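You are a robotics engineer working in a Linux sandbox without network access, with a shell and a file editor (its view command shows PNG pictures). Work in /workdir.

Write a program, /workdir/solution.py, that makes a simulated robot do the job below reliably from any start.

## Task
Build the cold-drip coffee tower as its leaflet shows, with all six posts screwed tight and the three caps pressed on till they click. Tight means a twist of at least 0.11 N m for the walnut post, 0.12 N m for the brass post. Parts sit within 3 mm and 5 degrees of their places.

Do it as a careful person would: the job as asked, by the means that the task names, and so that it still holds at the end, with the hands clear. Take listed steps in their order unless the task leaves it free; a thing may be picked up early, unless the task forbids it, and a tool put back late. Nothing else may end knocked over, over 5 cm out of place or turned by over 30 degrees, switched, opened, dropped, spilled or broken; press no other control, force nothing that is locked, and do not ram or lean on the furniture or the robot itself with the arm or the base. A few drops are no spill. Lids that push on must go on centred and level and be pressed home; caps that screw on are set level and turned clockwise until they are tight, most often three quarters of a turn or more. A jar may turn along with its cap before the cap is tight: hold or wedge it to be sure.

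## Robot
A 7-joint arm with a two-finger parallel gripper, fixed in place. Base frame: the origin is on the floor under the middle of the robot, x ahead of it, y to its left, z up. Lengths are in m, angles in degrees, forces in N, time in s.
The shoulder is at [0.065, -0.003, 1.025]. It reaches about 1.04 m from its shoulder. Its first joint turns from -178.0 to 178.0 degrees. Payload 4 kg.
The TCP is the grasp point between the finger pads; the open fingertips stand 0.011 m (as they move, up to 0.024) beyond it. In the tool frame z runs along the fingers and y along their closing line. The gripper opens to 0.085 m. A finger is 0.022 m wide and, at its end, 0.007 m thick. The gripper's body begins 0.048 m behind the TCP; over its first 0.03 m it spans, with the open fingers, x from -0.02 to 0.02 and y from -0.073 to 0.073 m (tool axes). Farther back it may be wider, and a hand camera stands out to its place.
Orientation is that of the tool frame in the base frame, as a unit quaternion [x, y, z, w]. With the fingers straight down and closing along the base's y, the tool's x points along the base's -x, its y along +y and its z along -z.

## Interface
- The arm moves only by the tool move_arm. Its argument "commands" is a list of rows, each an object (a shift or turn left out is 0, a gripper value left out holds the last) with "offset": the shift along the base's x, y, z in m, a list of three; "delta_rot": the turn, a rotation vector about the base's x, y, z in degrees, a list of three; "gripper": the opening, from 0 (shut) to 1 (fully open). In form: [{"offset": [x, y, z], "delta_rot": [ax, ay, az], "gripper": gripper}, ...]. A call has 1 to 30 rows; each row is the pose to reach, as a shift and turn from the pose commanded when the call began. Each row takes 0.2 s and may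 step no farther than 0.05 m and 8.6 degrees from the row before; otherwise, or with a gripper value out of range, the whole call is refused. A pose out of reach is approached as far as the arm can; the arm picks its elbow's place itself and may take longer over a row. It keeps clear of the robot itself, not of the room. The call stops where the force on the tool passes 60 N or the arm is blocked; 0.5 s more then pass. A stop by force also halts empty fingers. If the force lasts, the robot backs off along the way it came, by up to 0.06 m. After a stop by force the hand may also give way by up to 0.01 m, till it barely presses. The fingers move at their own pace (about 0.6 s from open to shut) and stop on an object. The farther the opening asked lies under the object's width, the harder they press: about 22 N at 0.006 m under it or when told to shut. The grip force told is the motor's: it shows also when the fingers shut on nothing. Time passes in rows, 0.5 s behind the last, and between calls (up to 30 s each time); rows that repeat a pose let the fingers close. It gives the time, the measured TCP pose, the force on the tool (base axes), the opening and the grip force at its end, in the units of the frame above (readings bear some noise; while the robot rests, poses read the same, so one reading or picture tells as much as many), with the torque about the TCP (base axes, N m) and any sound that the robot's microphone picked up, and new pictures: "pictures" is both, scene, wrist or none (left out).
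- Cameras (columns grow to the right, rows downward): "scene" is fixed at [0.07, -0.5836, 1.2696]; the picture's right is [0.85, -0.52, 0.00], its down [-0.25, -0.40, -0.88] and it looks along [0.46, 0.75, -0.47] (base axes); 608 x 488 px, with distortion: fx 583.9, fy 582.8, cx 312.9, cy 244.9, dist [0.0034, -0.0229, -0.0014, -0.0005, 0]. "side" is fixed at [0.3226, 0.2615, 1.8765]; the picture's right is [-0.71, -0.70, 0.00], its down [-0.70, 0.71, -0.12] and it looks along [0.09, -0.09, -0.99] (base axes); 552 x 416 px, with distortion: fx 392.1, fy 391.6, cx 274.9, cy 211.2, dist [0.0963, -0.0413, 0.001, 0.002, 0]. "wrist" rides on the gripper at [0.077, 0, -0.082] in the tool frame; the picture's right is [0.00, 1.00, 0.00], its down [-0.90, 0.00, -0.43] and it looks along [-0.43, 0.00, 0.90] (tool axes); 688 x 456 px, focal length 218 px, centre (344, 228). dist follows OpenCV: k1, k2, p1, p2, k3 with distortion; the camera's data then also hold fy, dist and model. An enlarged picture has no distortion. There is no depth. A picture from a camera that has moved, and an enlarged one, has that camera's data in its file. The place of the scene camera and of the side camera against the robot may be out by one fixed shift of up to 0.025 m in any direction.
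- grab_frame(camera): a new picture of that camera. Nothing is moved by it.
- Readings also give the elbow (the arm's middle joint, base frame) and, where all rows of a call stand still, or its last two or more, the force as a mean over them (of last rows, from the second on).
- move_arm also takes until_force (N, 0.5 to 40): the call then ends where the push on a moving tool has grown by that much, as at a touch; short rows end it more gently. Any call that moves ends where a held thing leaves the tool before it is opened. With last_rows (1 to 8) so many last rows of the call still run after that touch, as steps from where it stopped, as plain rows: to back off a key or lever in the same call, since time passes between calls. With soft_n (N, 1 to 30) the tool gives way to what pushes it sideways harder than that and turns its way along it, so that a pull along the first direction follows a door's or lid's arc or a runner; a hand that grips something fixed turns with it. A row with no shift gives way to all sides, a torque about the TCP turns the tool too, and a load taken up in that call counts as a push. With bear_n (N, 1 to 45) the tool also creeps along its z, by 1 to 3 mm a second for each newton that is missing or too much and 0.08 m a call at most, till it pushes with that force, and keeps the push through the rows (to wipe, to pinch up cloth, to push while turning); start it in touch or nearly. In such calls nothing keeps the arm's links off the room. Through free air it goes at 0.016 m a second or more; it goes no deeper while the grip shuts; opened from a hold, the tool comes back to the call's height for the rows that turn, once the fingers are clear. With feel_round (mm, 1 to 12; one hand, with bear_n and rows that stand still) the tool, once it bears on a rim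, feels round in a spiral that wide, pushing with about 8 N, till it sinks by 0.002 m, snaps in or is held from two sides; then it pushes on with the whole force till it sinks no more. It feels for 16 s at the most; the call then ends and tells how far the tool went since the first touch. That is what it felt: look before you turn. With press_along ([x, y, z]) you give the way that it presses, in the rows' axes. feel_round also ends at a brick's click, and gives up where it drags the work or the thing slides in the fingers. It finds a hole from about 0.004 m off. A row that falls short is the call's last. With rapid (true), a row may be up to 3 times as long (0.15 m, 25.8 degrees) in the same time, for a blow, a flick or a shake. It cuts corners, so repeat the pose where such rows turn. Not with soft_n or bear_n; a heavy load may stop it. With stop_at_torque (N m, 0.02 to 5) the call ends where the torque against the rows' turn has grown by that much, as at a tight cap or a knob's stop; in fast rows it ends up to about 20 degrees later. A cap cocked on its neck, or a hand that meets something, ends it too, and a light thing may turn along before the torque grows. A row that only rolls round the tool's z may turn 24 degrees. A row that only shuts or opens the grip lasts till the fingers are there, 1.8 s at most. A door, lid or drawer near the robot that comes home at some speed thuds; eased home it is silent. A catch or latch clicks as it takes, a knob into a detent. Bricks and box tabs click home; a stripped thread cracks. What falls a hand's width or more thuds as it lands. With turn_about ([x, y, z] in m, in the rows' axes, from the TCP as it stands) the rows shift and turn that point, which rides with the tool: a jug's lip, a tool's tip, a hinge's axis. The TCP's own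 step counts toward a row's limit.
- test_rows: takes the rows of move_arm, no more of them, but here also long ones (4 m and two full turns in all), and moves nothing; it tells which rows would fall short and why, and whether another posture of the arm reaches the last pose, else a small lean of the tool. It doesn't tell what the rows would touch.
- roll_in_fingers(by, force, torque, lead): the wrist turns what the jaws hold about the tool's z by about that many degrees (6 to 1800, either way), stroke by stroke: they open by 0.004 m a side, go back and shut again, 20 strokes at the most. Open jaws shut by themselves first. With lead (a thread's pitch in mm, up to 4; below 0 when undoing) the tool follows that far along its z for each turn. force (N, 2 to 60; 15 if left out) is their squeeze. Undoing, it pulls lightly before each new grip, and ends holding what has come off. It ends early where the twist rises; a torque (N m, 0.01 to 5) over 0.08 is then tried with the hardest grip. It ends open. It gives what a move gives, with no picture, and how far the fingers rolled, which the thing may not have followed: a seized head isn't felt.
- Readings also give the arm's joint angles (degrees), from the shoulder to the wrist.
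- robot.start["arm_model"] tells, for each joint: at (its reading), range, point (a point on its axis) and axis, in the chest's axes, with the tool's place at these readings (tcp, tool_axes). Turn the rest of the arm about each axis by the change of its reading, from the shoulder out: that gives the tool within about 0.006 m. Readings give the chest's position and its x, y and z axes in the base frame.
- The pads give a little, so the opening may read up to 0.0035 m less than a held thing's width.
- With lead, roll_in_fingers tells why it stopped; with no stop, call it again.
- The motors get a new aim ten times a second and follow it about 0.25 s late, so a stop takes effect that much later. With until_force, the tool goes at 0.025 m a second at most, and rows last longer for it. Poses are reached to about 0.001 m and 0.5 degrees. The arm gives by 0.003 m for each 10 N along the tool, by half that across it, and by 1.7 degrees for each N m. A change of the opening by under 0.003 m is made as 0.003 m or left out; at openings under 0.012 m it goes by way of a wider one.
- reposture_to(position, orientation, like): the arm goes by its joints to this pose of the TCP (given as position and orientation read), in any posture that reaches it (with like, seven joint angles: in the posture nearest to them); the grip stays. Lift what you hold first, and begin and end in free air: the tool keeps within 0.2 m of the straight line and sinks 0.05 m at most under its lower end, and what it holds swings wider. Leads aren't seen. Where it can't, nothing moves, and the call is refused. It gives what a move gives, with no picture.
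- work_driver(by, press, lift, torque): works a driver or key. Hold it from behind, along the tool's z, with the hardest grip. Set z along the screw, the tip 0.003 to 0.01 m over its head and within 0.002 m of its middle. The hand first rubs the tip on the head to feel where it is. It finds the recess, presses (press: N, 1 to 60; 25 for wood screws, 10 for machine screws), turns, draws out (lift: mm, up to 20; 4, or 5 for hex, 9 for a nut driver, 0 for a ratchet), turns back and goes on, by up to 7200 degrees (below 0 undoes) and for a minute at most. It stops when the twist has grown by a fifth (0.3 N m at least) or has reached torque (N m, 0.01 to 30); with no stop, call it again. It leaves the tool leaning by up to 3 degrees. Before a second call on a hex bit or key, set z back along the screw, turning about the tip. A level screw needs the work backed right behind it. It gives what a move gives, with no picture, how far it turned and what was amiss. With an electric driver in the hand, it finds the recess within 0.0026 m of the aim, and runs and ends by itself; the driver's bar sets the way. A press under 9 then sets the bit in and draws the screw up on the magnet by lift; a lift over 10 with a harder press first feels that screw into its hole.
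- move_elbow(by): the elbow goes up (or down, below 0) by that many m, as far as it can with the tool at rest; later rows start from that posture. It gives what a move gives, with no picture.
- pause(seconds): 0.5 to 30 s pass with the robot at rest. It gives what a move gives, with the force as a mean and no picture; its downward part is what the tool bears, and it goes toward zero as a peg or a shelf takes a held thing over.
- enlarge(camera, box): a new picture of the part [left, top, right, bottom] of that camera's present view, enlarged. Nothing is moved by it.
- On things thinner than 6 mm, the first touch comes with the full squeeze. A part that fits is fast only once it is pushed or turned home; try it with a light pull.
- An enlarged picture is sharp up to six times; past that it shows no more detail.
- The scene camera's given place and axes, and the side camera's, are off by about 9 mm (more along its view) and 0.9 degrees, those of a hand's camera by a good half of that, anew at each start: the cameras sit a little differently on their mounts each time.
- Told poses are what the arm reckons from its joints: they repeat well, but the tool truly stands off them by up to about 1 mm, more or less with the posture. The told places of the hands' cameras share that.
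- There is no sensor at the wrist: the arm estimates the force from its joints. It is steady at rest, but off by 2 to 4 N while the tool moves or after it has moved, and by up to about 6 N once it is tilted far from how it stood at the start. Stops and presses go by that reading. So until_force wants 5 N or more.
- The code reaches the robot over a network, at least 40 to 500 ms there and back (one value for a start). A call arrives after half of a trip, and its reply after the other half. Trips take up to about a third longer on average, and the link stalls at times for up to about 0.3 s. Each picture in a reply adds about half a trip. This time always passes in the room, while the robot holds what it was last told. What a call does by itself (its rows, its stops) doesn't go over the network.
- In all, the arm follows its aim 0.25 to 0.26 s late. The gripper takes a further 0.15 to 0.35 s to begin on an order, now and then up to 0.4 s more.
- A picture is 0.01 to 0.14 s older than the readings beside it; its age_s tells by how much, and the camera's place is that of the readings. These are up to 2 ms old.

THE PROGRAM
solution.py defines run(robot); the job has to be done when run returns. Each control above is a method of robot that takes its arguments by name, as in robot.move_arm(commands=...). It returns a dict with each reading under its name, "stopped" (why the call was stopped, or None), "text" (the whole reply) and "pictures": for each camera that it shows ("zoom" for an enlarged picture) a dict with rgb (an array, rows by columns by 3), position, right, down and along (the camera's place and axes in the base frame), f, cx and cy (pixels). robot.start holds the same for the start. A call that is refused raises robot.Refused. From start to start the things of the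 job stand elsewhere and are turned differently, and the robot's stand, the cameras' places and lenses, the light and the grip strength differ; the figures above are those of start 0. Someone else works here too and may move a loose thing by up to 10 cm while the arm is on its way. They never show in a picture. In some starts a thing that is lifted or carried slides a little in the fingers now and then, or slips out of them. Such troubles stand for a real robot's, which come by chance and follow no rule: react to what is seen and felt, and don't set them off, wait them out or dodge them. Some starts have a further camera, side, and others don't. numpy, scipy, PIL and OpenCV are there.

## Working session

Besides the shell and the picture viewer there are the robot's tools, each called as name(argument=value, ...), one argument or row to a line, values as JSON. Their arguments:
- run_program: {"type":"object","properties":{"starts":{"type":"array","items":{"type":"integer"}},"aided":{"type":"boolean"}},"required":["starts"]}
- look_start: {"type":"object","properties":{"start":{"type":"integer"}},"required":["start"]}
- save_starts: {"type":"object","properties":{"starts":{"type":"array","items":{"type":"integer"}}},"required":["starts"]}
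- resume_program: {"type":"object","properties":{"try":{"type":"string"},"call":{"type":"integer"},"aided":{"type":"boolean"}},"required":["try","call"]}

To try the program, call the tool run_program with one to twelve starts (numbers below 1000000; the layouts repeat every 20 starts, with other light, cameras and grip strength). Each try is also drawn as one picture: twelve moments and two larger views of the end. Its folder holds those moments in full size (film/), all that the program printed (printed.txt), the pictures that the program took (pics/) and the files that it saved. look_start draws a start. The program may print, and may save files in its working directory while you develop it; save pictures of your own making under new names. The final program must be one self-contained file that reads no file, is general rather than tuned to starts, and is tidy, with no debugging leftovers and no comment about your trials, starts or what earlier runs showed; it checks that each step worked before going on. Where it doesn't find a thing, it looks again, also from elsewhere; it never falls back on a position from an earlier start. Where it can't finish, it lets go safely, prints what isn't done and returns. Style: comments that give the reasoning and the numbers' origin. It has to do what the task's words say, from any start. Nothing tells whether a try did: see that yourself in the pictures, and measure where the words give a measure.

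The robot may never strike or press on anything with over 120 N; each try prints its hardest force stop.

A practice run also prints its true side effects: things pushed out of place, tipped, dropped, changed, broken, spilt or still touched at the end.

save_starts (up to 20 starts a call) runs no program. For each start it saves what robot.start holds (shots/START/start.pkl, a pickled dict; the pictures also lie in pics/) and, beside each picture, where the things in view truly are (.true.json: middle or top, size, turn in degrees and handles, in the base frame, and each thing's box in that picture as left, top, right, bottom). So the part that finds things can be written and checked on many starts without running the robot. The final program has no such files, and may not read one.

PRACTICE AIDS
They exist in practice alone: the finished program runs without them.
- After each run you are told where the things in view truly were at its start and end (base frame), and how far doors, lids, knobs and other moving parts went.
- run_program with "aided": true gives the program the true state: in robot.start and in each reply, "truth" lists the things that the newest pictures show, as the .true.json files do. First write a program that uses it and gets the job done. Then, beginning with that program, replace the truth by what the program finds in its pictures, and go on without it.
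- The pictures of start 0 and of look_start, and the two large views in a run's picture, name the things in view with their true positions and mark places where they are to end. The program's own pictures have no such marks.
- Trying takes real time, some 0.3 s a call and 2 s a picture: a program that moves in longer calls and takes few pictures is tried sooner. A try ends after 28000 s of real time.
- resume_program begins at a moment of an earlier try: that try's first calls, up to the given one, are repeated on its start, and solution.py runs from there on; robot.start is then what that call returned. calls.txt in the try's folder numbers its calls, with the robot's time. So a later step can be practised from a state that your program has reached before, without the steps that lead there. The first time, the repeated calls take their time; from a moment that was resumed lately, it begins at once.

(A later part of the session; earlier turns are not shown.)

```bash
cd /workdir && wc -l src/*.py && cat src/a_head.py src/b_shapes.py
```

```text
   66 src/a_head.py
  227 src/b_shapes.py
  342 src/c_see.py
  258 src/d_arm.py
  893 total
"""Build the cold-drip coffee tower that the leaflet shows.

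Every part is a solid of revolution, so one tool serves for all seeing: a part's outline is
laid on the edges in the wrist camera's pictures.  That finds the parts, calibrates the camera,
tells how a part sits in the fingers and checks each finished step.  Lengths are in m and angles
in degrees, but for the tables of shapes, which are in mm.
"""
import functools
import itertools

import cv2
import numpy as np
from scipy.spatial.transform import Rotation

MM = 1e-3
UP = np.array([0.0, 0.0, 1.0])
FLAT = np.array([1.0, 1.0, 0.0])


class Trouble(Exception):
    """A step did not work; its caller looks again and tries anew, or gives up."""


# ---------------------------------------------------------------------------- geometry

def norm(v):
    return np.linalg.norm(v, axis=-1)


def unit(v):
    v = np.asarray(v, float)
    return v / np.maximum(norm(v), 1e-12)[..., None]


def wrap(angle, period=360):
    return (angle + period / 2) % period - period / 2


def turn(vector):
    """The matrix of a rotation vector."""
    return Rotation.from_rotvec(vector, degrees=True).as_matrix()


def turn_of(matrix):
    """The rotation vector of a matrix."""
    return Rotation.from_matrix(matrix).as_rotvec(degrees=True)


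def level(heading):
    """The level unit vector(s) of a heading."""
    a = np.radians(heading)
    return np.stack([np.cos(a), np.sin(a), 0 * a], -1)


def heading_of(v):
    return np.degrees(np.arctan2(v[1], v[0]))


def angle_between(a, b):
    return np.degrees(np.arctan2(norm(np.cross(a, b)), a @ b))


def swing(a, b):
    """The rotation vector that takes direction a to b by the shortest way."""
    return unit(np.cross(a, b)) * angle_between(a, b)


# ---------------------------------------------------------------------------- the parts

class Shape:
    """A solid of revolution.  Its profile runs from the foot outwards, up and back to the axis
    in rows of radius, height and the paint of the face that begins there."""

    def __init__(self, name, profile, trio=None):
        self.name, self.trio = name, trio
        self.profile = np.array([row[:2] for row in profile], float) * MM
        self.paints = [row[2] for row in profile[:-1]]
        self.steps = np.diff(self.profile, axis=0)
        self.radius, self.height = self.profile.max(0)
        self.size = np.hypot(2 * self.radius, self.height)
        # A rim shows where the profile bends sharply or the paint changes.
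        way = unit(self.steps)
        self.rims = [i for i in range(len(way)) if self.profile[i, 0] > 0
                     and (i == 0 or way[i] @ way[i - 1] < 0.8 or self.paints[i] != self.paints[i - 1])]

    def depth(self, tilt):
        """How far the lowest point lies under the middle at this tilt."""
        r, z = self.profile.T
        a = np.radians(tilt)
        return (r * np.sin(a) - (z - self.height / 2) * np.cos(a)).max()

    def resting_tilts(self):
        """The tilts at which it can lie on a flat top: there its centre of mass, taken to be a
        little under or over the middle, is lower than at any tilt within 8 degrees."""
        tilts = np.arange(181)
        found = set()
        for centre in (-0.15, 0.05):
            heights = [self.depth(t) + centre * self.height * np.cos(np.radians(t)) for t in tilts]
            found |= {t for t in tilts if heights[t] == min(heights[max(0, t - 8):t + 9])}
        found = sorted(int(t) for t in found)
        return [t for t in found if t % 90 == 0 or all(abs(t - o) > 15 for o in found if o % 90 == 0)]

    def hides(self, points, eye):
        """Which points the solid hides from the eye; both are in the solid's own frame."""
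        ray = unit(eye - points)[:, None]
        p = points[:, None]
        (r0, z0), (dr, dz) = self.profile[:-1].T, self.steps.T
        # Each face is a cone, dz * r = dz * r0 + dr * (z - z0): a quadratic along the ray.
        offset, slope = dz * r0 + dr * (p[..., 2] - z0), dr * ray[..., 2]
        a = dz ** 2 * (ray[..., :2] ** 2).sum(-1) - slope ** 2 + 1e-18
        b = dz ** 2 * (p * ray)[..., :2].sum(-1) - offset * slope
        c = dz ** 2 * (p[..., :2] ** 2).sum(-1) - offset ** 2
        square = np.where(dz == 0, 0, b * b - a * c)
        hidden = np.zeros(len(points), bool)
        for sign in (-1, 1):
            t = (sign * np.sqrt(np.abs(square)) - b) / a
            hit = p + t[..., None] * ray
            along = ((norm(hit[..., :2]) - r0) * dr + (hit[..., 2] - z0) * dz) / (dr ** 2 + dz ** 2)
            hidden |= ((square >= 0) & (t > 0.5 * MM) & (along > 0) & (along < 1)
                       & ((offset + slope * t) * dz >= 0)).any(1)
        return hidden

    def outline(self, eye, spacing):
        """Points and tangents of the rims and silhouettes for an eye in the solid's frame."""
        points, tangents = [], []
        for r, z in self.profile[self.rims]:
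            count = max(10, int(2 * np.pi * r / spacing))
            around = np.arange(count) * 360 / count
            points.append(r * level(around) + z * UP)
            tangents.append(level(around + 90))
        bearing, last = heading_of(eye), None
        for i, ((r, z), (dr, dz)) in enumerate(zip(self.profile, self.steps)):
            if dz < 0:
                continue
            # The face looks at the eye up to this angle either side of the eye's bearing.
            cosine = (r * dz + dr * (eye[2] - z)) / (dz * norm(eye[:2]) + 1e-12)
            edge = np.degrees(np.arccos(np.clip(cosine, -1, 1)))
            for side in (-1, 1):
                if 0 < edge < 180:
                    count = max(1, int(np.hypot(dr, dz) / spacing))
                    share = (np.arange(count)[:, None] + 0.5) / count
                    out = level(bearing + side * edge)
                    points.append(r * out + z * UP + share * (dr * out + dz * UP))
                    tangents.append(np.tile(unit(dr * out + dz * UP), (count, 1)))
                if last is not None and i not in self.rims:     # a dome: on along the soft rim
                    count = int(np.radians(abs(edge - last)) * r / spacing)
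                    around = bearing + side * np.linspace(last, edge, count + 2)[1:-1]
                    points.append(r * level(around) + z * UP)
                    tangents.append(level(around + 90))
            last = edge
        return np.concatenate(points), np.concatenate(tangents)

    @functools.cache
    def skin(self, spacing):
        """Points spread over the faces, with their outward normals and paints."""
        points, normals, paints = [], [], []
        for (r, z), (dr, dz), paint in zip(self.profile, self.steps, self.paints):
            rings = max(1, round(np.hypot(dr, dz) / spacing))
            for share in (np.arange(rings) + 0.5) / rings:
                count = max(5, round(2 * np.pi * (r + share * dr) / spacing))
                out = level((np.arange(count) + share * rings / 2) * 360 / count)
                points.append((r + share * dr) * out + (z + share * dz) * UP)
                normals.append(unit(dz * out - dr * UP))
                paints += [paint] * count
        return np.concatenate(points), np.concatenate(normals), np.array(paints)


# The parts' sizes, measured in calibrated close-up pictures.  "trio" is a feature that stands
# three times on the circle of the posts.
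POST_CIRCLE = 61 * MM
STUD = Shape("stud", [(3.5, 22, "brass"), (3.5, 34, "brass"), (0, 34)])
HOLE = Shape("hole", [(4.8, 10, None), (0, 10)])
BASE = Shape("base", [(0, 0, "wood"), (84.8, 0, "wood"), (84.8, 19.5, "wood"), (83.6, 22, "wood"),
                      (33.7, 22, "brass"), (33.7, 26, "brass"), (29.7, 26, "brass"),
                      (29.7, 22, "wood"), (0, 22)], trio=STUD)
SHELF = Shape("shelf", [(26.05, 0, "wood"), (76.8, 0, "wood"), (76.8, 10, "wood"),
                        (26.05, 10, "wood"), (26.05, 0)], trio=HOLE)
BEAKER = Shape("beaker", [(0, 0, "glass"), (29, 0, "glass"), (29, 30, "blue"), (29, 43.5, "glass"),
                          (29, 70, "glass"), (25.9, 70, "glass"), (25.9, 5, "glass"), (0, 5)])
LID = Shape("beaker lid", [(10.8, 0, "blue"), (25, 0, "blue"), (25, 7, "blue"), (29, 7, "blue"),
                           (29, 17, "blue"), (10.8, 17, None), (10.8, 0)])
CUP = Shape("filter cup", [(0, 0, "steel"), (24.9, 0, "steel"), (24.9, 25, "steel"),
                           (31, 25, "steel"), (31, 29, "steel"), (24.9, 29, "steel"),
                           (24.9, 70, "steel"), (22, 70, "steel"), (22, 5, "steel"), (0, 5)])
SCREEN = Shape("drip screen", [(0, 0, "white"), (21.1, 0, "white"), (21.1, 4, "white"),
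                               (5.9, 4, "white"), (5.9, 82.5, "white"), (0, 82.5)])
JAR = Shape("jar", [(0, 0, "brass"), (14, 0, "brass"), (14, 16, "amber"), (25, 29, "amber"),
                    (25, 40, "brass"), (31, 40, "brass"), (31, 43.5, "brass"), (27.9, 43.5, "amber"),
                    (27.9, 95, "amber"), (25.1, 95, "amber"), (25.1, 43.5, "amber"), (0, 43.5)])
JAR_LID = Shape("jar lid", [(0, 0, "wood"), (24.5, 0, "wood"), (24.5, 7, "wood"), (28.9, 7, "wood"),
                            (28.9, 15, "wood"), (26.9, 17.5, "wood"), (8, 17.5, "brass"),
                            (8, 30.5, "brass"), (0, 31.5)])
WALNUT_POST = Shape("walnut post", [(0, 0, "wood"), (11.7, 0, "wood"), (11.7, 108, "wood"),
                                    (3.5, 108, "brass"), (3.5, 130.5, "brass"), (0, 130.5)])
BRASS_POST = Shape("brass post", [(0, 0, "brass"), (8.65, 0, "brass"), (8.65, 105, "brass"),
                                  (3.4, 105, "brass"), (3.4, 123, "brass"), (0, 123)])
CAP = Shape("cap", [(0, 12, "black"), (4.2, 12, "black"), (4.2, 0, "black"), (9.35, 0, "black"),
                    (9.35, 12, "black"), (8.6, 15.5, "black"), (6.6, 18.3, "black"),
                    (3.6, 20, "black"), (0, 20)])


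class Thing:
    """A shape at a pose: the middle of its foot, and its axes (z runs from foot to top)."""

    def __init__(self, shape, foot, axes=np.eye(3)):
        self.shape, self.foot, self.axes = shape, np.array(foot, float), np.array(axes)

    @classmethod
    def resting(cls, shape, spot, tilt=0, heading=0):
        """The shape on a flat top, its middle over the spot and its top end towards the heading."""
        axes = turn(UP * heading) @ turn([0, tilt, 0])
        return cls(shape, spot + UP * shape.depth(tilt) - axes[:, 2] * shape.height / 2, axes)

    @property
    def axis(self):
        return self.axes[:, 2]

    @property
    def middle(self):
        return self.foot + self.axis * self.shape.height / 2

    @property
    def tilt(self):
        return angle_between(self.axis, UP)

    @property
    def bottom(self):
        return self.middle[2] - self.shape.depth(self.tilt)

    def shifted(self, shift=0.0):
        return Thing(self.shape, self.foot + shift, self.axes)

    def skin(self):
        """Points on the surface, closer together than a finger is thick."""
        return np.concatenate([piece.world(piece.shape.skin(4 * MM)[0]) for piece in self.pieces()])

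    def local(self, points):
        return (points - self.foot) @ self.axes

    def world(self, points):
        return self.foot + points @ self.axes.T

    def move(self, shift, rotation, about=None):
        """Turn the thing about a point (its middle, if none is given) and shift it."""
        about = self.middle if about is None else about
        self.foot = about + turn(rotation) @ (self.foot - about) + shift
        self.axes = turn(rotation) @ self.axes

    def pieces(self):
        """The thing itself and its three studs or holes."""
        places = self.world(POST_CIRCLE * level(np.arange(3) * 120)) if self.shape.trio else []
        return [self] + [Thing(self.shape.trio, place, self.axes) for place in places]

    def distance(self, points):
        """How far points are from the thing, taken as solid (negative inside)."""
        q = self.local(points)
        r, z = norm(q[..., :2])[..., None], q[..., 2:]
        (r0, z0), (dr, dz) = self.shape.profile[:-1].T, self.shape.steps.T
        out, along = r - np.maximum(r0, r0 + dr), np.abs(z - z0 - dz / 2) - dz / 2
        each = np.hypot(np.maximum(out, 0), np.maximum(along, 0)) + np.minimum(np.maximum(out, along), 0)
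        return each[..., dz > 0].min(-1)

    def hides(self, points, eye):
        hidden = np.zeros(len(points), bool)
        near = norm(np.cross(self.middle - eye, unit(points - eye))) < self.shape.size / 2
        if near.any():
            hidden[near] = self.shape.hides(self.local(points[near]), self.local(eye))
        return hidden


class Tower:
    """The base and all that is built on it, which moves as one."""

    shape = BASE

    def __init__(self, base):
        self.parts = [base]

    @property
    def middle(self):
        return self.parts[0].middle

    def pieces(self):
        return [piece for part in self.parts for piece in part.pieces()]

    def move(self, shift, rotation):
        about = self.middle
        for part in self.parts:
            part.move(shift, rotation, about)

    def hides(self, points, eye):
        return np.any([part.hides(points, eye) for part in self.parts], 0)
```

```bash
cd /workdir && cat src/c_see.py
```

```text
# ---------------------------------------------------------------------------- seeing

# Each paint's log(red / green), log(green / blue) and log(green) against the table's wood, as
# middle and half-width of the range that it takes from shadow to highlight.
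WOOD_COLOUR = np.array([120.0, 84.0, 64.0])
PAINTS = {"wood": ((0.31, 0.22, 0.0), (0.11, 0.14, 0.8)),
          "brass": ((0.24, 0.68, 0.2), (0.18, 0.3, 0.9)),
          "amber": ((0.3, 0.58, 0.55), (0.15, 0.28, 0.45)),
          "blue": ((-0.37, -0.43, 0.1), (0.22, 0.22, 0.8)),
          "glass": ((-0.04, -0.04, 0.85), (0.11, 0.09, 0.5)),
          "white": ((0.04, 0.01, 1.0), (0.1, 0.11, 0.45)),
          "steel": ((0.06, 0.01, -0.1), (0.11, 0.11, 0.75)),
          "black": ((0.04, -0.02, -0.6), (0.13, 0.12, 0.75)),
          "grey": ((0.02, 0.0, 0.5), (0.1, 0.12, 0.9))}


def edge_strength(slope, colour):
    """Wood grain changes by under 4 % a pixel and the parts' edges by more, in any light."""
    contrast = (slope / (norm(colour) + 30)) ** 3
    return contrast / (contrast + 0.04 ** 3)


class Camera:
    """What has been learnt of the wrist camera: its shift and turn on the mount, in its own
    axes, and the gains that bring its colours to a common scale."""

    def __init__(self):
        self.shift, self.twist, self.gain = np.zeros(3), np.eye(3), np.ones(3)


class View:
    """One picture with its camera's pose."""

    def __init__(self, picture, camera, hand=None):
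        self.camera, self.hand, self.rgb = camera, hand, picture["rgb"]
        # The told centre counts from the pixels' corner, numpy from their middle.
        self.focal, self.centre = picture["f"], np.array([picture["cx"], picture["cy"]]) - 0.5
        told = np.column_stack([picture[k] for k in ("right", "down", "along")])
        self.told_axes = Rotation.from_matrix(told).as_matrix()
        self.told_eye = np.array(picture["position"], float)
        self.smooth = cv2.GaussianBlur(self.rgb.astype(np.float32), (0, 0), 0.8)
        self.maps = {}

    @property
    def eye(self):
        return self.told_eye + self.told_axes @ self.camera.shift

    @property
    def axes(self):
        return self.told_axes @ self.camera.twist

    def project(self, points):
        q = (points - self.eye) @ self.axes
        return self.centre + self.focal * q[..., :2] / np.maximum(q[..., 2:], 0.01)

    def rays(self, pixels):
        return unit(np.c_[(pixels - self.centre) / self.focal, np.ones(len(pixels))] @ self.axes.T)

    def inside(self, pixels, border=3):
        height, width = self.rgb.shape[:2]
        u, v = pixels[..., 0], pixels[..., 1]
        return (u > border) & (u < width - 1 - border) & (v > border) & (v < height - 1 - border)

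    def pixel_size(self, point):
        return max(0.01, (point - self.eye) @ self.axes[:, 2]) / self.focal

    def read(self, image, points, layer=...):
        """The image's values where the points show, and which of them are in the picture."""
        pixels = self.project(points)
        inside = self.inside(pixels)
        u, v = np.moveaxis((pixels + 0.5).astype(int) * inside[..., None], -1, 0)
        return image[v, u, layer], inside

    def paint_map(self, paint):
        """How like the paint each pixel is, from 0 to 1."""
        if paint not in self.maps:
            middle, half = PAINTS[paint]
            own = np.log(WOOD_COLOUR[1] + 8) + middle[2] + np.array([middle[0], 0, -middle[1]])
            logs = np.log(self.smooth * self.camera.gain + 8)
            # A burnt-out channel may be as bright as the paint would have it.
            brighter = np.maximum((logs - own).max(-1, keepdims=True), 0)
            red, green, blue = np.moveaxis(np.where(self.smooth > 245, own + brighter, logs), -1, 0)
            colour = np.dstack([red - green, green - blue, green - np.log(WOOD_COLOUR[1] + 8)])
            self.maps[paint] = (1 / (1 + (((colour - middle) / half) ** 2).sum(-1) ** 3)).astype("f2")
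        return self.maps[paint]

    def edge_map(self):
        """How strong an edge there is within a pixel or two, for eight directions of its normal."""
        if "edges" not in self.maps:
            dv, du = np.gradient(self.smooth, axis=(0, 1))
            steepest = np.hypot(norm(du), norm(dv)) + 1e-6
            layers = []
            for c, s, _ in level(np.arange(8) * 22.5).astype(np.float32):
                slope = norm(c * du + s * dv)
                layer = edge_strength(slope, self.smooth) * (slope / steepest) ** 8
                layers.append(cv2.GaussianBlur(cv2.dilate(layer, np.ones((2, 2))), (0, 0), 0.7))
            self.maps["edges"] = np.dstack(layers).astype("f2")
        return self.maps["edges"]

    def faces(self, thing, others, spacing):
        """Points on the thing's visible faces, sorted by paint."""
        points, normals, paints = thing.shape.skin(spacing)
        points, normals = thing.world(points), normals @ thing.axes.T
        seen = (normals * unit(self.eye - points)).sum(1) > 0.3
        seen[seen] = self.sees(points[seen], [thing] + [o for o in others if o is not thing])
        return {paint: points[seen & (paints == paint)] for paint in PAINTS if paint in paints[seen]}

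    def sees(self, points, blockers):
        seen = np.ones(len(points), bool)
        for blocker in blockers + ([self.hand] if self.hand else []):
            if seen.any():
                seen[seen] = ~blocker.hides(points[seen], self.eye)
        return seen

    def outline(self, thing, others, spacing):
        """The thing's visible edge points, and their normals in the picture."""
        points, tangents = [], []
        for piece in thing.pieces():
            p, t = piece.shape.outline(piece.local(self.eye), spacing)
            points.append(piece.world(p))
            tangents.append(t @ piece.axes.T)
        points, tangents = np.concatenate(points), np.concatenate(tangents)
        seen = self.sees(points, [thing] + [o for o in others if o is not thing])
        points, tangents = points[seen], tangents[seen]
        way = unit(self.project(points + 0.1 * MM * tangents) - self.project(points))
        return points, way[:, ::-1] * [1, -1]

    def edges(self, points, normals, reach):
        """Offsets (pixels) and strengths (0 to 1) of the edges met along each normal."""
        steps = np.arange(-np.ceil(reach) - 1, np.ceil(reach) + 1.1, 0.5)
        line = self.project(points)[:, None] + steps[:, None] * normals[:, None]
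        sideways = normals[:, None, ::-1] * [1, -1]
        colours = sum(cv2.remap(self.smooth, (line + k * sideways).astype(np.float32), None,
                                cv2.INTER_LINEAR, borderMode=cv2.BORDER_REPLICATE)
                      for k in (-1.5, 0, 1.5)) / 3
        slope = norm(colours[:, 2:] - colours[:, :-2])
        before, here, after = slope[:, :-2], slope[:, 1:-1], slope[:, 2:]
        offsets = steps[2:-2] + 0.25 * (before - after) / np.minimum(before - 2 * here + after, -1e-6)
        peaks = (here > before) & (here >= after) & self.inside(line[:, 2:-2])
        return np.where(peaks, offsets, 0), peaks * edge_strength(here, colours[:, 2:-2])


def freedom(shift, tilt=0.0, yaw=0.0, axes=np.eye(3)):
    """How far a fit may be expected to move a thing: shifts (mm) along the axes, turns about
    the first two and about the third.  The columns are twists of one standard deviation."""
    spread = np.r_[np.ones(3) * shift * MM, np.radians(np.r_[np.ones(2) * tilt, yaw])]
    return np.kron(np.eye(2), axes) * spread


def fit(views, free, others=(), start=3.0, calibrate=False):
    """Move things, given as {thing: freedom}, till their outlines lie on the pictures' edges.

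    Each outline point is drawn to the edges within a window that narrows from `start` (mm) to
    a pixel.  With `calibrate` the camera's mount is adjusted too."""
    others = list(free) + [o for o in others if o not in free]
    count = 6 * len(free) + 6
    mount = freedom(5, 0.6, 0.6) * calibrate                # as the robot's description tells
    total, window = np.zeros(count), start * MM
    for window in list(window / 1.6 ** np.arange(np.log(start / 0.3) / np.log(1.6))) + [0.3 * MM] * 2:
        terms = []
        for view in views:
            for i, (thing, give) in enumerate(free.items()):
                pixel = view.pixel_size(thing.middle)
                points, normals = view.outline(thing, others, max(3 * pixel, thing.shape.size / 60))
                if not len(points):
                    continue
                width = max(0.8, window / pixel)
                # How many pixels a point moves along its normal for each m that it moves in space.
                q = (points - view.eye) @ view.axes
                rate = np.c_[normals, -(normals * q[:, :2]).sum(1) / q[:, 2]] * view.focal / q[:, 2:]
                world = rate @ view.axes.T
                rows = np.zeros((len(points), count))
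                rows[:, 6 * i:6 * i + 6] = np.c_[world, np.cross(points - thing.middle, world)] @ give
                rows[:, -6:] = -np.c_[rate, np.cross(q, rate)] @ mount
                terms.append((rows, *view.edges(points, normals, 2.5 * width), width))
        step = np.zeros(count)
        for _ in range(6):
            matrix, vector = np.eye(count), -total
            for rows, offsets, strengths, width in terms:
                pull = strengths * np.exp(-0.5 * ((offsets - (rows @ step)[:, None]) / width) ** 2)
                aim = (pull * offsets).sum(1) / (pull.sum(1) + 1e-9)
                # Neighbours err alike, so a point counts as if it were two windows unsure.
                weight = pull.sum(1) / (pull.sum(1) + 0.3) / (2 * width) ** 2
                matrix = matrix + rows.T @ (rows * weight[:, None])
                vector = vector + rows.T @ (weight * aim)
            step = np.linalg.solve(matrix, vector)
        total += step
        for i, (thing, give) in enumerate(free.items()):
            twist = give @ step[6 * i:6 * i + 6]
            thing.move(twist[:3], np.degrees(twist[3:]))
        if calibrate:
            camera, twist = views[0].camera, mount @ step[-6:]
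            camera.shift = camera.shift + camera.twist @ twist[:3]
            camera.twist = camera.twist @ turn(np.degrees(twist[3:]))


def edge_match(views, thing, others=()):
    """The share of the thing's visible outline that lies on edges, and its length in pixels."""
    matches = [np.zeros(0)]
    for view in views:
        pixel = view.pixel_size(thing.middle)
        points, normals = view.outline(thing, list(others), 3 * pixel)
        if len(points):
            width = max(0.8, 0.4 * MM / pixel)
            offsets, strengths = view.edges(points, normals, 2 * width)
            best = (strengths * np.exp(-0.5 * (offsets / width) ** 2)).max(1)
            matches.append(best[view.inside(view.project(points))])
    matches = np.concatenate(matches)
    return matches.sum() / (len(matches) + 5), 3 * len(matches)


def blend(shares):
    """One figure for a thing's several paints; the paint that agrees least counts most."""
    return (np.mean(shares, 0) + np.min(shares, 0)) / 2


def paint_match(views, thing, others=()):
    """How well the thing's faces have their paints."""
    likeness = {}
    for view in views:
        for paint, points in view.faces(thing, others, thing.shape.size / 25).items():
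            values, inside = view.read(view.paint_map(paint), points)
            likeness.setdefault(paint, []).extend(values[inside].astype(float))
    return blend([np.mean(values) for values in likeness.values() if len(values) >= 5] or [0])


def match(views, thing, others=()):
    """How well a thing explains the pictures, from 0 to 1."""
    return edge_match(views, thing, others)[0] * np.sqrt(paint_match(views, thing, others))


def scan(views, model, spots):
    """A rough match of the model when it is shifted by each of many spots.

    Within a tile of 8 cm a thing looks much the same, so one template serves for a tile.  Only a
    spot's three best views count, since something may stand in the way in the others."""
    scores = np.zeros((len(views), len(spots)))
    tile_of = np.unique(np.floor(spots[:, :2] / 0.08) @ [1, 1000], return_inverse=True)[1]
    for tile, (row, view) in itertools.product(range(tile_of.max() + 1), enumerate(views)):
        index = np.flatnonzero(tile_of == tile)
        centre = spots[index].mean(0)
        thing = model.shifted(centre)
        if not view.inside(view.project(thing.middle), -20):
            continue
        shifts, shares = spots[index, None] - centre, [np.zeros(len(index))]
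        for paint, points in view.faces(thing, [], model.shape.size / 8).items():
            values, inside = view.read(view.paint_map(paint), points[::1 + len(points) // 8] + shifts)
            shares.append((values * inside).sum(1, float) / (inside.sum(1) + 0.1))
        paint = blend(shares[1:] or shares) * view.inside(view.project(thing.middle + shifts[:, 0]))
        likely = paint > 0.45
        if likely.any():
            points, normals = view.outline(thing, [], model.shape.size / 16)
            layers = np.round(np.degrees(np.arctan2(*normals.T[::-1])) / 22.5).astype(int) % 8
            values, inside = view.read(view.edge_map(), points + shifts[likely], layers)
            edges = (values * inside).sum(1, float) / (inside.sum(1) + 5)
            scores[row, index[likely]] = edges * np.sqrt(paint[likely])
    return np.sort(scores, 0)[-3:].mean(0)


def overlaps(thing, others):
    """Whether the thing reaches well into one of the others, so that both cannot be true."""
    core = thing.middle + 0.6 * (thing.world(thing.shape.skin(thing.shape.size / 6)[0]) - thing.middle)
    return any((other.distance(core) < 0).mean() > 0.15 for other in others
               if norm(other.middle - thing.middle) < (other.shape.size + thing.shape.size) / 2)


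def resting_poses(shape, spot, tilts):
    """The shape over a spot at each tilt, in steps of heading that move its ends by 8 mm or less."""
    count = max(8, int(np.pi * shape.height / 0.016))
    return [Thing.resting(shape, spot, tilt, heading) for tilt in tilts
            for heading in (np.arange(count) * 360 / count if tilt % 180 else [0])]


def settle(views, thing, others):
    """Fit a roughly placed thing; the result is its match, lessened where one view alone shows it."""
    near = [view for view in views if view.inside(view.project(thing.middle))]
    if thing.shape.trio:
        trials = [Thing(thing.shape, thing.foot, thing.axes @ turn(UP * yaw)) for yaw in range(-60, 60, 3)]
        fit(near, {thing: freedom(4)}, others, start=4)
        trials = [trial.shifted(thing.foot - trial.foot) for trial in trials]
        thing.axes = max(trials, key=lambda trial: edge_match(near, trial, others)[0]).axes
    fit(near, {thing: freedom(4, 6, 3, thing.axes)}, others, start=4)
    return match(near, thing, others) * (1 if len(near) >= min(2, len(views)) else 0.6)


def search(views, shape, count, spots, others, tilts=(0,)):
    """Up to `count` things of a shape that rest on one of the spots, best first, as pairs of
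    match and thing."""
    rough = []
    for model in resting_poses(shape, np.zeros(3), tilts):
        scores = scan(views, model, spots)
        for _ in range(4 * count + 6):
            best = scores.argmax()
            rough.append((scores[best], model.shifted(spots[best])))
            scores[norm((spots - spots[best])[:, :2]) < shape.radius] = 0
    rough = (thing for score, thing in sorted(rough, key=lambda pair: -pair[0])
             if score > 0.08 and not overlaps(thing, others))
    fine = [(settle(views, thing, others), thing)
            for thing in itertools.islice(rough, 2 * count + 5 * len(tilts) - 3)]
    found = []
    for score, thing in sorted(fine, key=lambda pair: -pair[0]):
        if len(found) < count and not overlaps(thing, list(others) + [t for _, t in found]):
            found.append((score, thing))
    return found


def find_board(views, table):
    """Points that cover the leaflet's board, which the hand has to keep off.

    Its print is the only rich pattern over the table, so the features that two views share
    at some height lie on one plane, the board's."""
    sift, points = cv2.SIFT_create(), [np.zeros((0, 3))]
    features = [sift.detectAndCompute(cv2.cvtColor(view.rgb, cv2.COLOR_RGB2GRAY), None) for view in views]
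    for (one, (keys1, looks1)), (two, (keys2, looks2)) in itertools.combinations(zip(views, features), 2):
        pairs = [best for best, second in cv2.BFMatcher().knnMatch(looks1, looks2, 2)
                 if best.distance < 0.7 * second.distance] if min(len(keys1), len(keys2)) > 1 else []
        if pairs:
            a = one.rays(np.array([keys1[m.queryIdx].pt for m in pairs]))
            b = two.rays(np.array([keys2[m.trainIdx].pt for m in pairs]))
            across, apart = np.cross(a, b), two.eye - one.eye
            crossing = one.eye + a * ((np.cross(apart, b) * across).sum(1) / norm(across) ** 2)[:, None]
            points.append(crossing[(np.abs(unit(across) @ apart) < 2 * MM) & (norm(across) > 0.1)])
    points = np.concatenate(points)
    points = points[(points[:, 2] > table + 0.035) & (points[:, 2] < table + 0.35) & (norm(points[:, :2]) < 1.2)]
    on_board, dice = np.zeros(len(points), bool), np.random.default_rng(0)
    for _ in range(500 if len(points) > 20 else 0):
        a, b, c = dice.choice(points, 3, replace=False)
        normal = unit(np.cross(b - a, c - a))
        if 0.01 < abs(normal[2]) < 0.8:
            on_board = max(on_board, np.abs((points - a) @ normal) < 4 * MM, key=np.sum)
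    if on_board.sum() < 20:
        return np.zeros((0, 3))
    centre = points[on_board].mean(0)
    normal = np.linalg.svd(points[on_board] - centre, full_matrices=False)[2][2]
    along = unit(np.cross(normal, UP))
    rise = np.cross(along, normal) / np.cross(along, normal)[2]
    # The print leaves a margin of up to 6 cm, and the board stands 0.27 m high.
    left, right = np.percentile((points[on_board] - centre) @ along, [2, 98]) + [-0.06, 0.06]
    return np.array([centre + s * along + (z - centre[2]) * rise for s in np.arange(left, right, 0.008)
                     for z in np.arange(table, table + 0.27, 0.008)])
```

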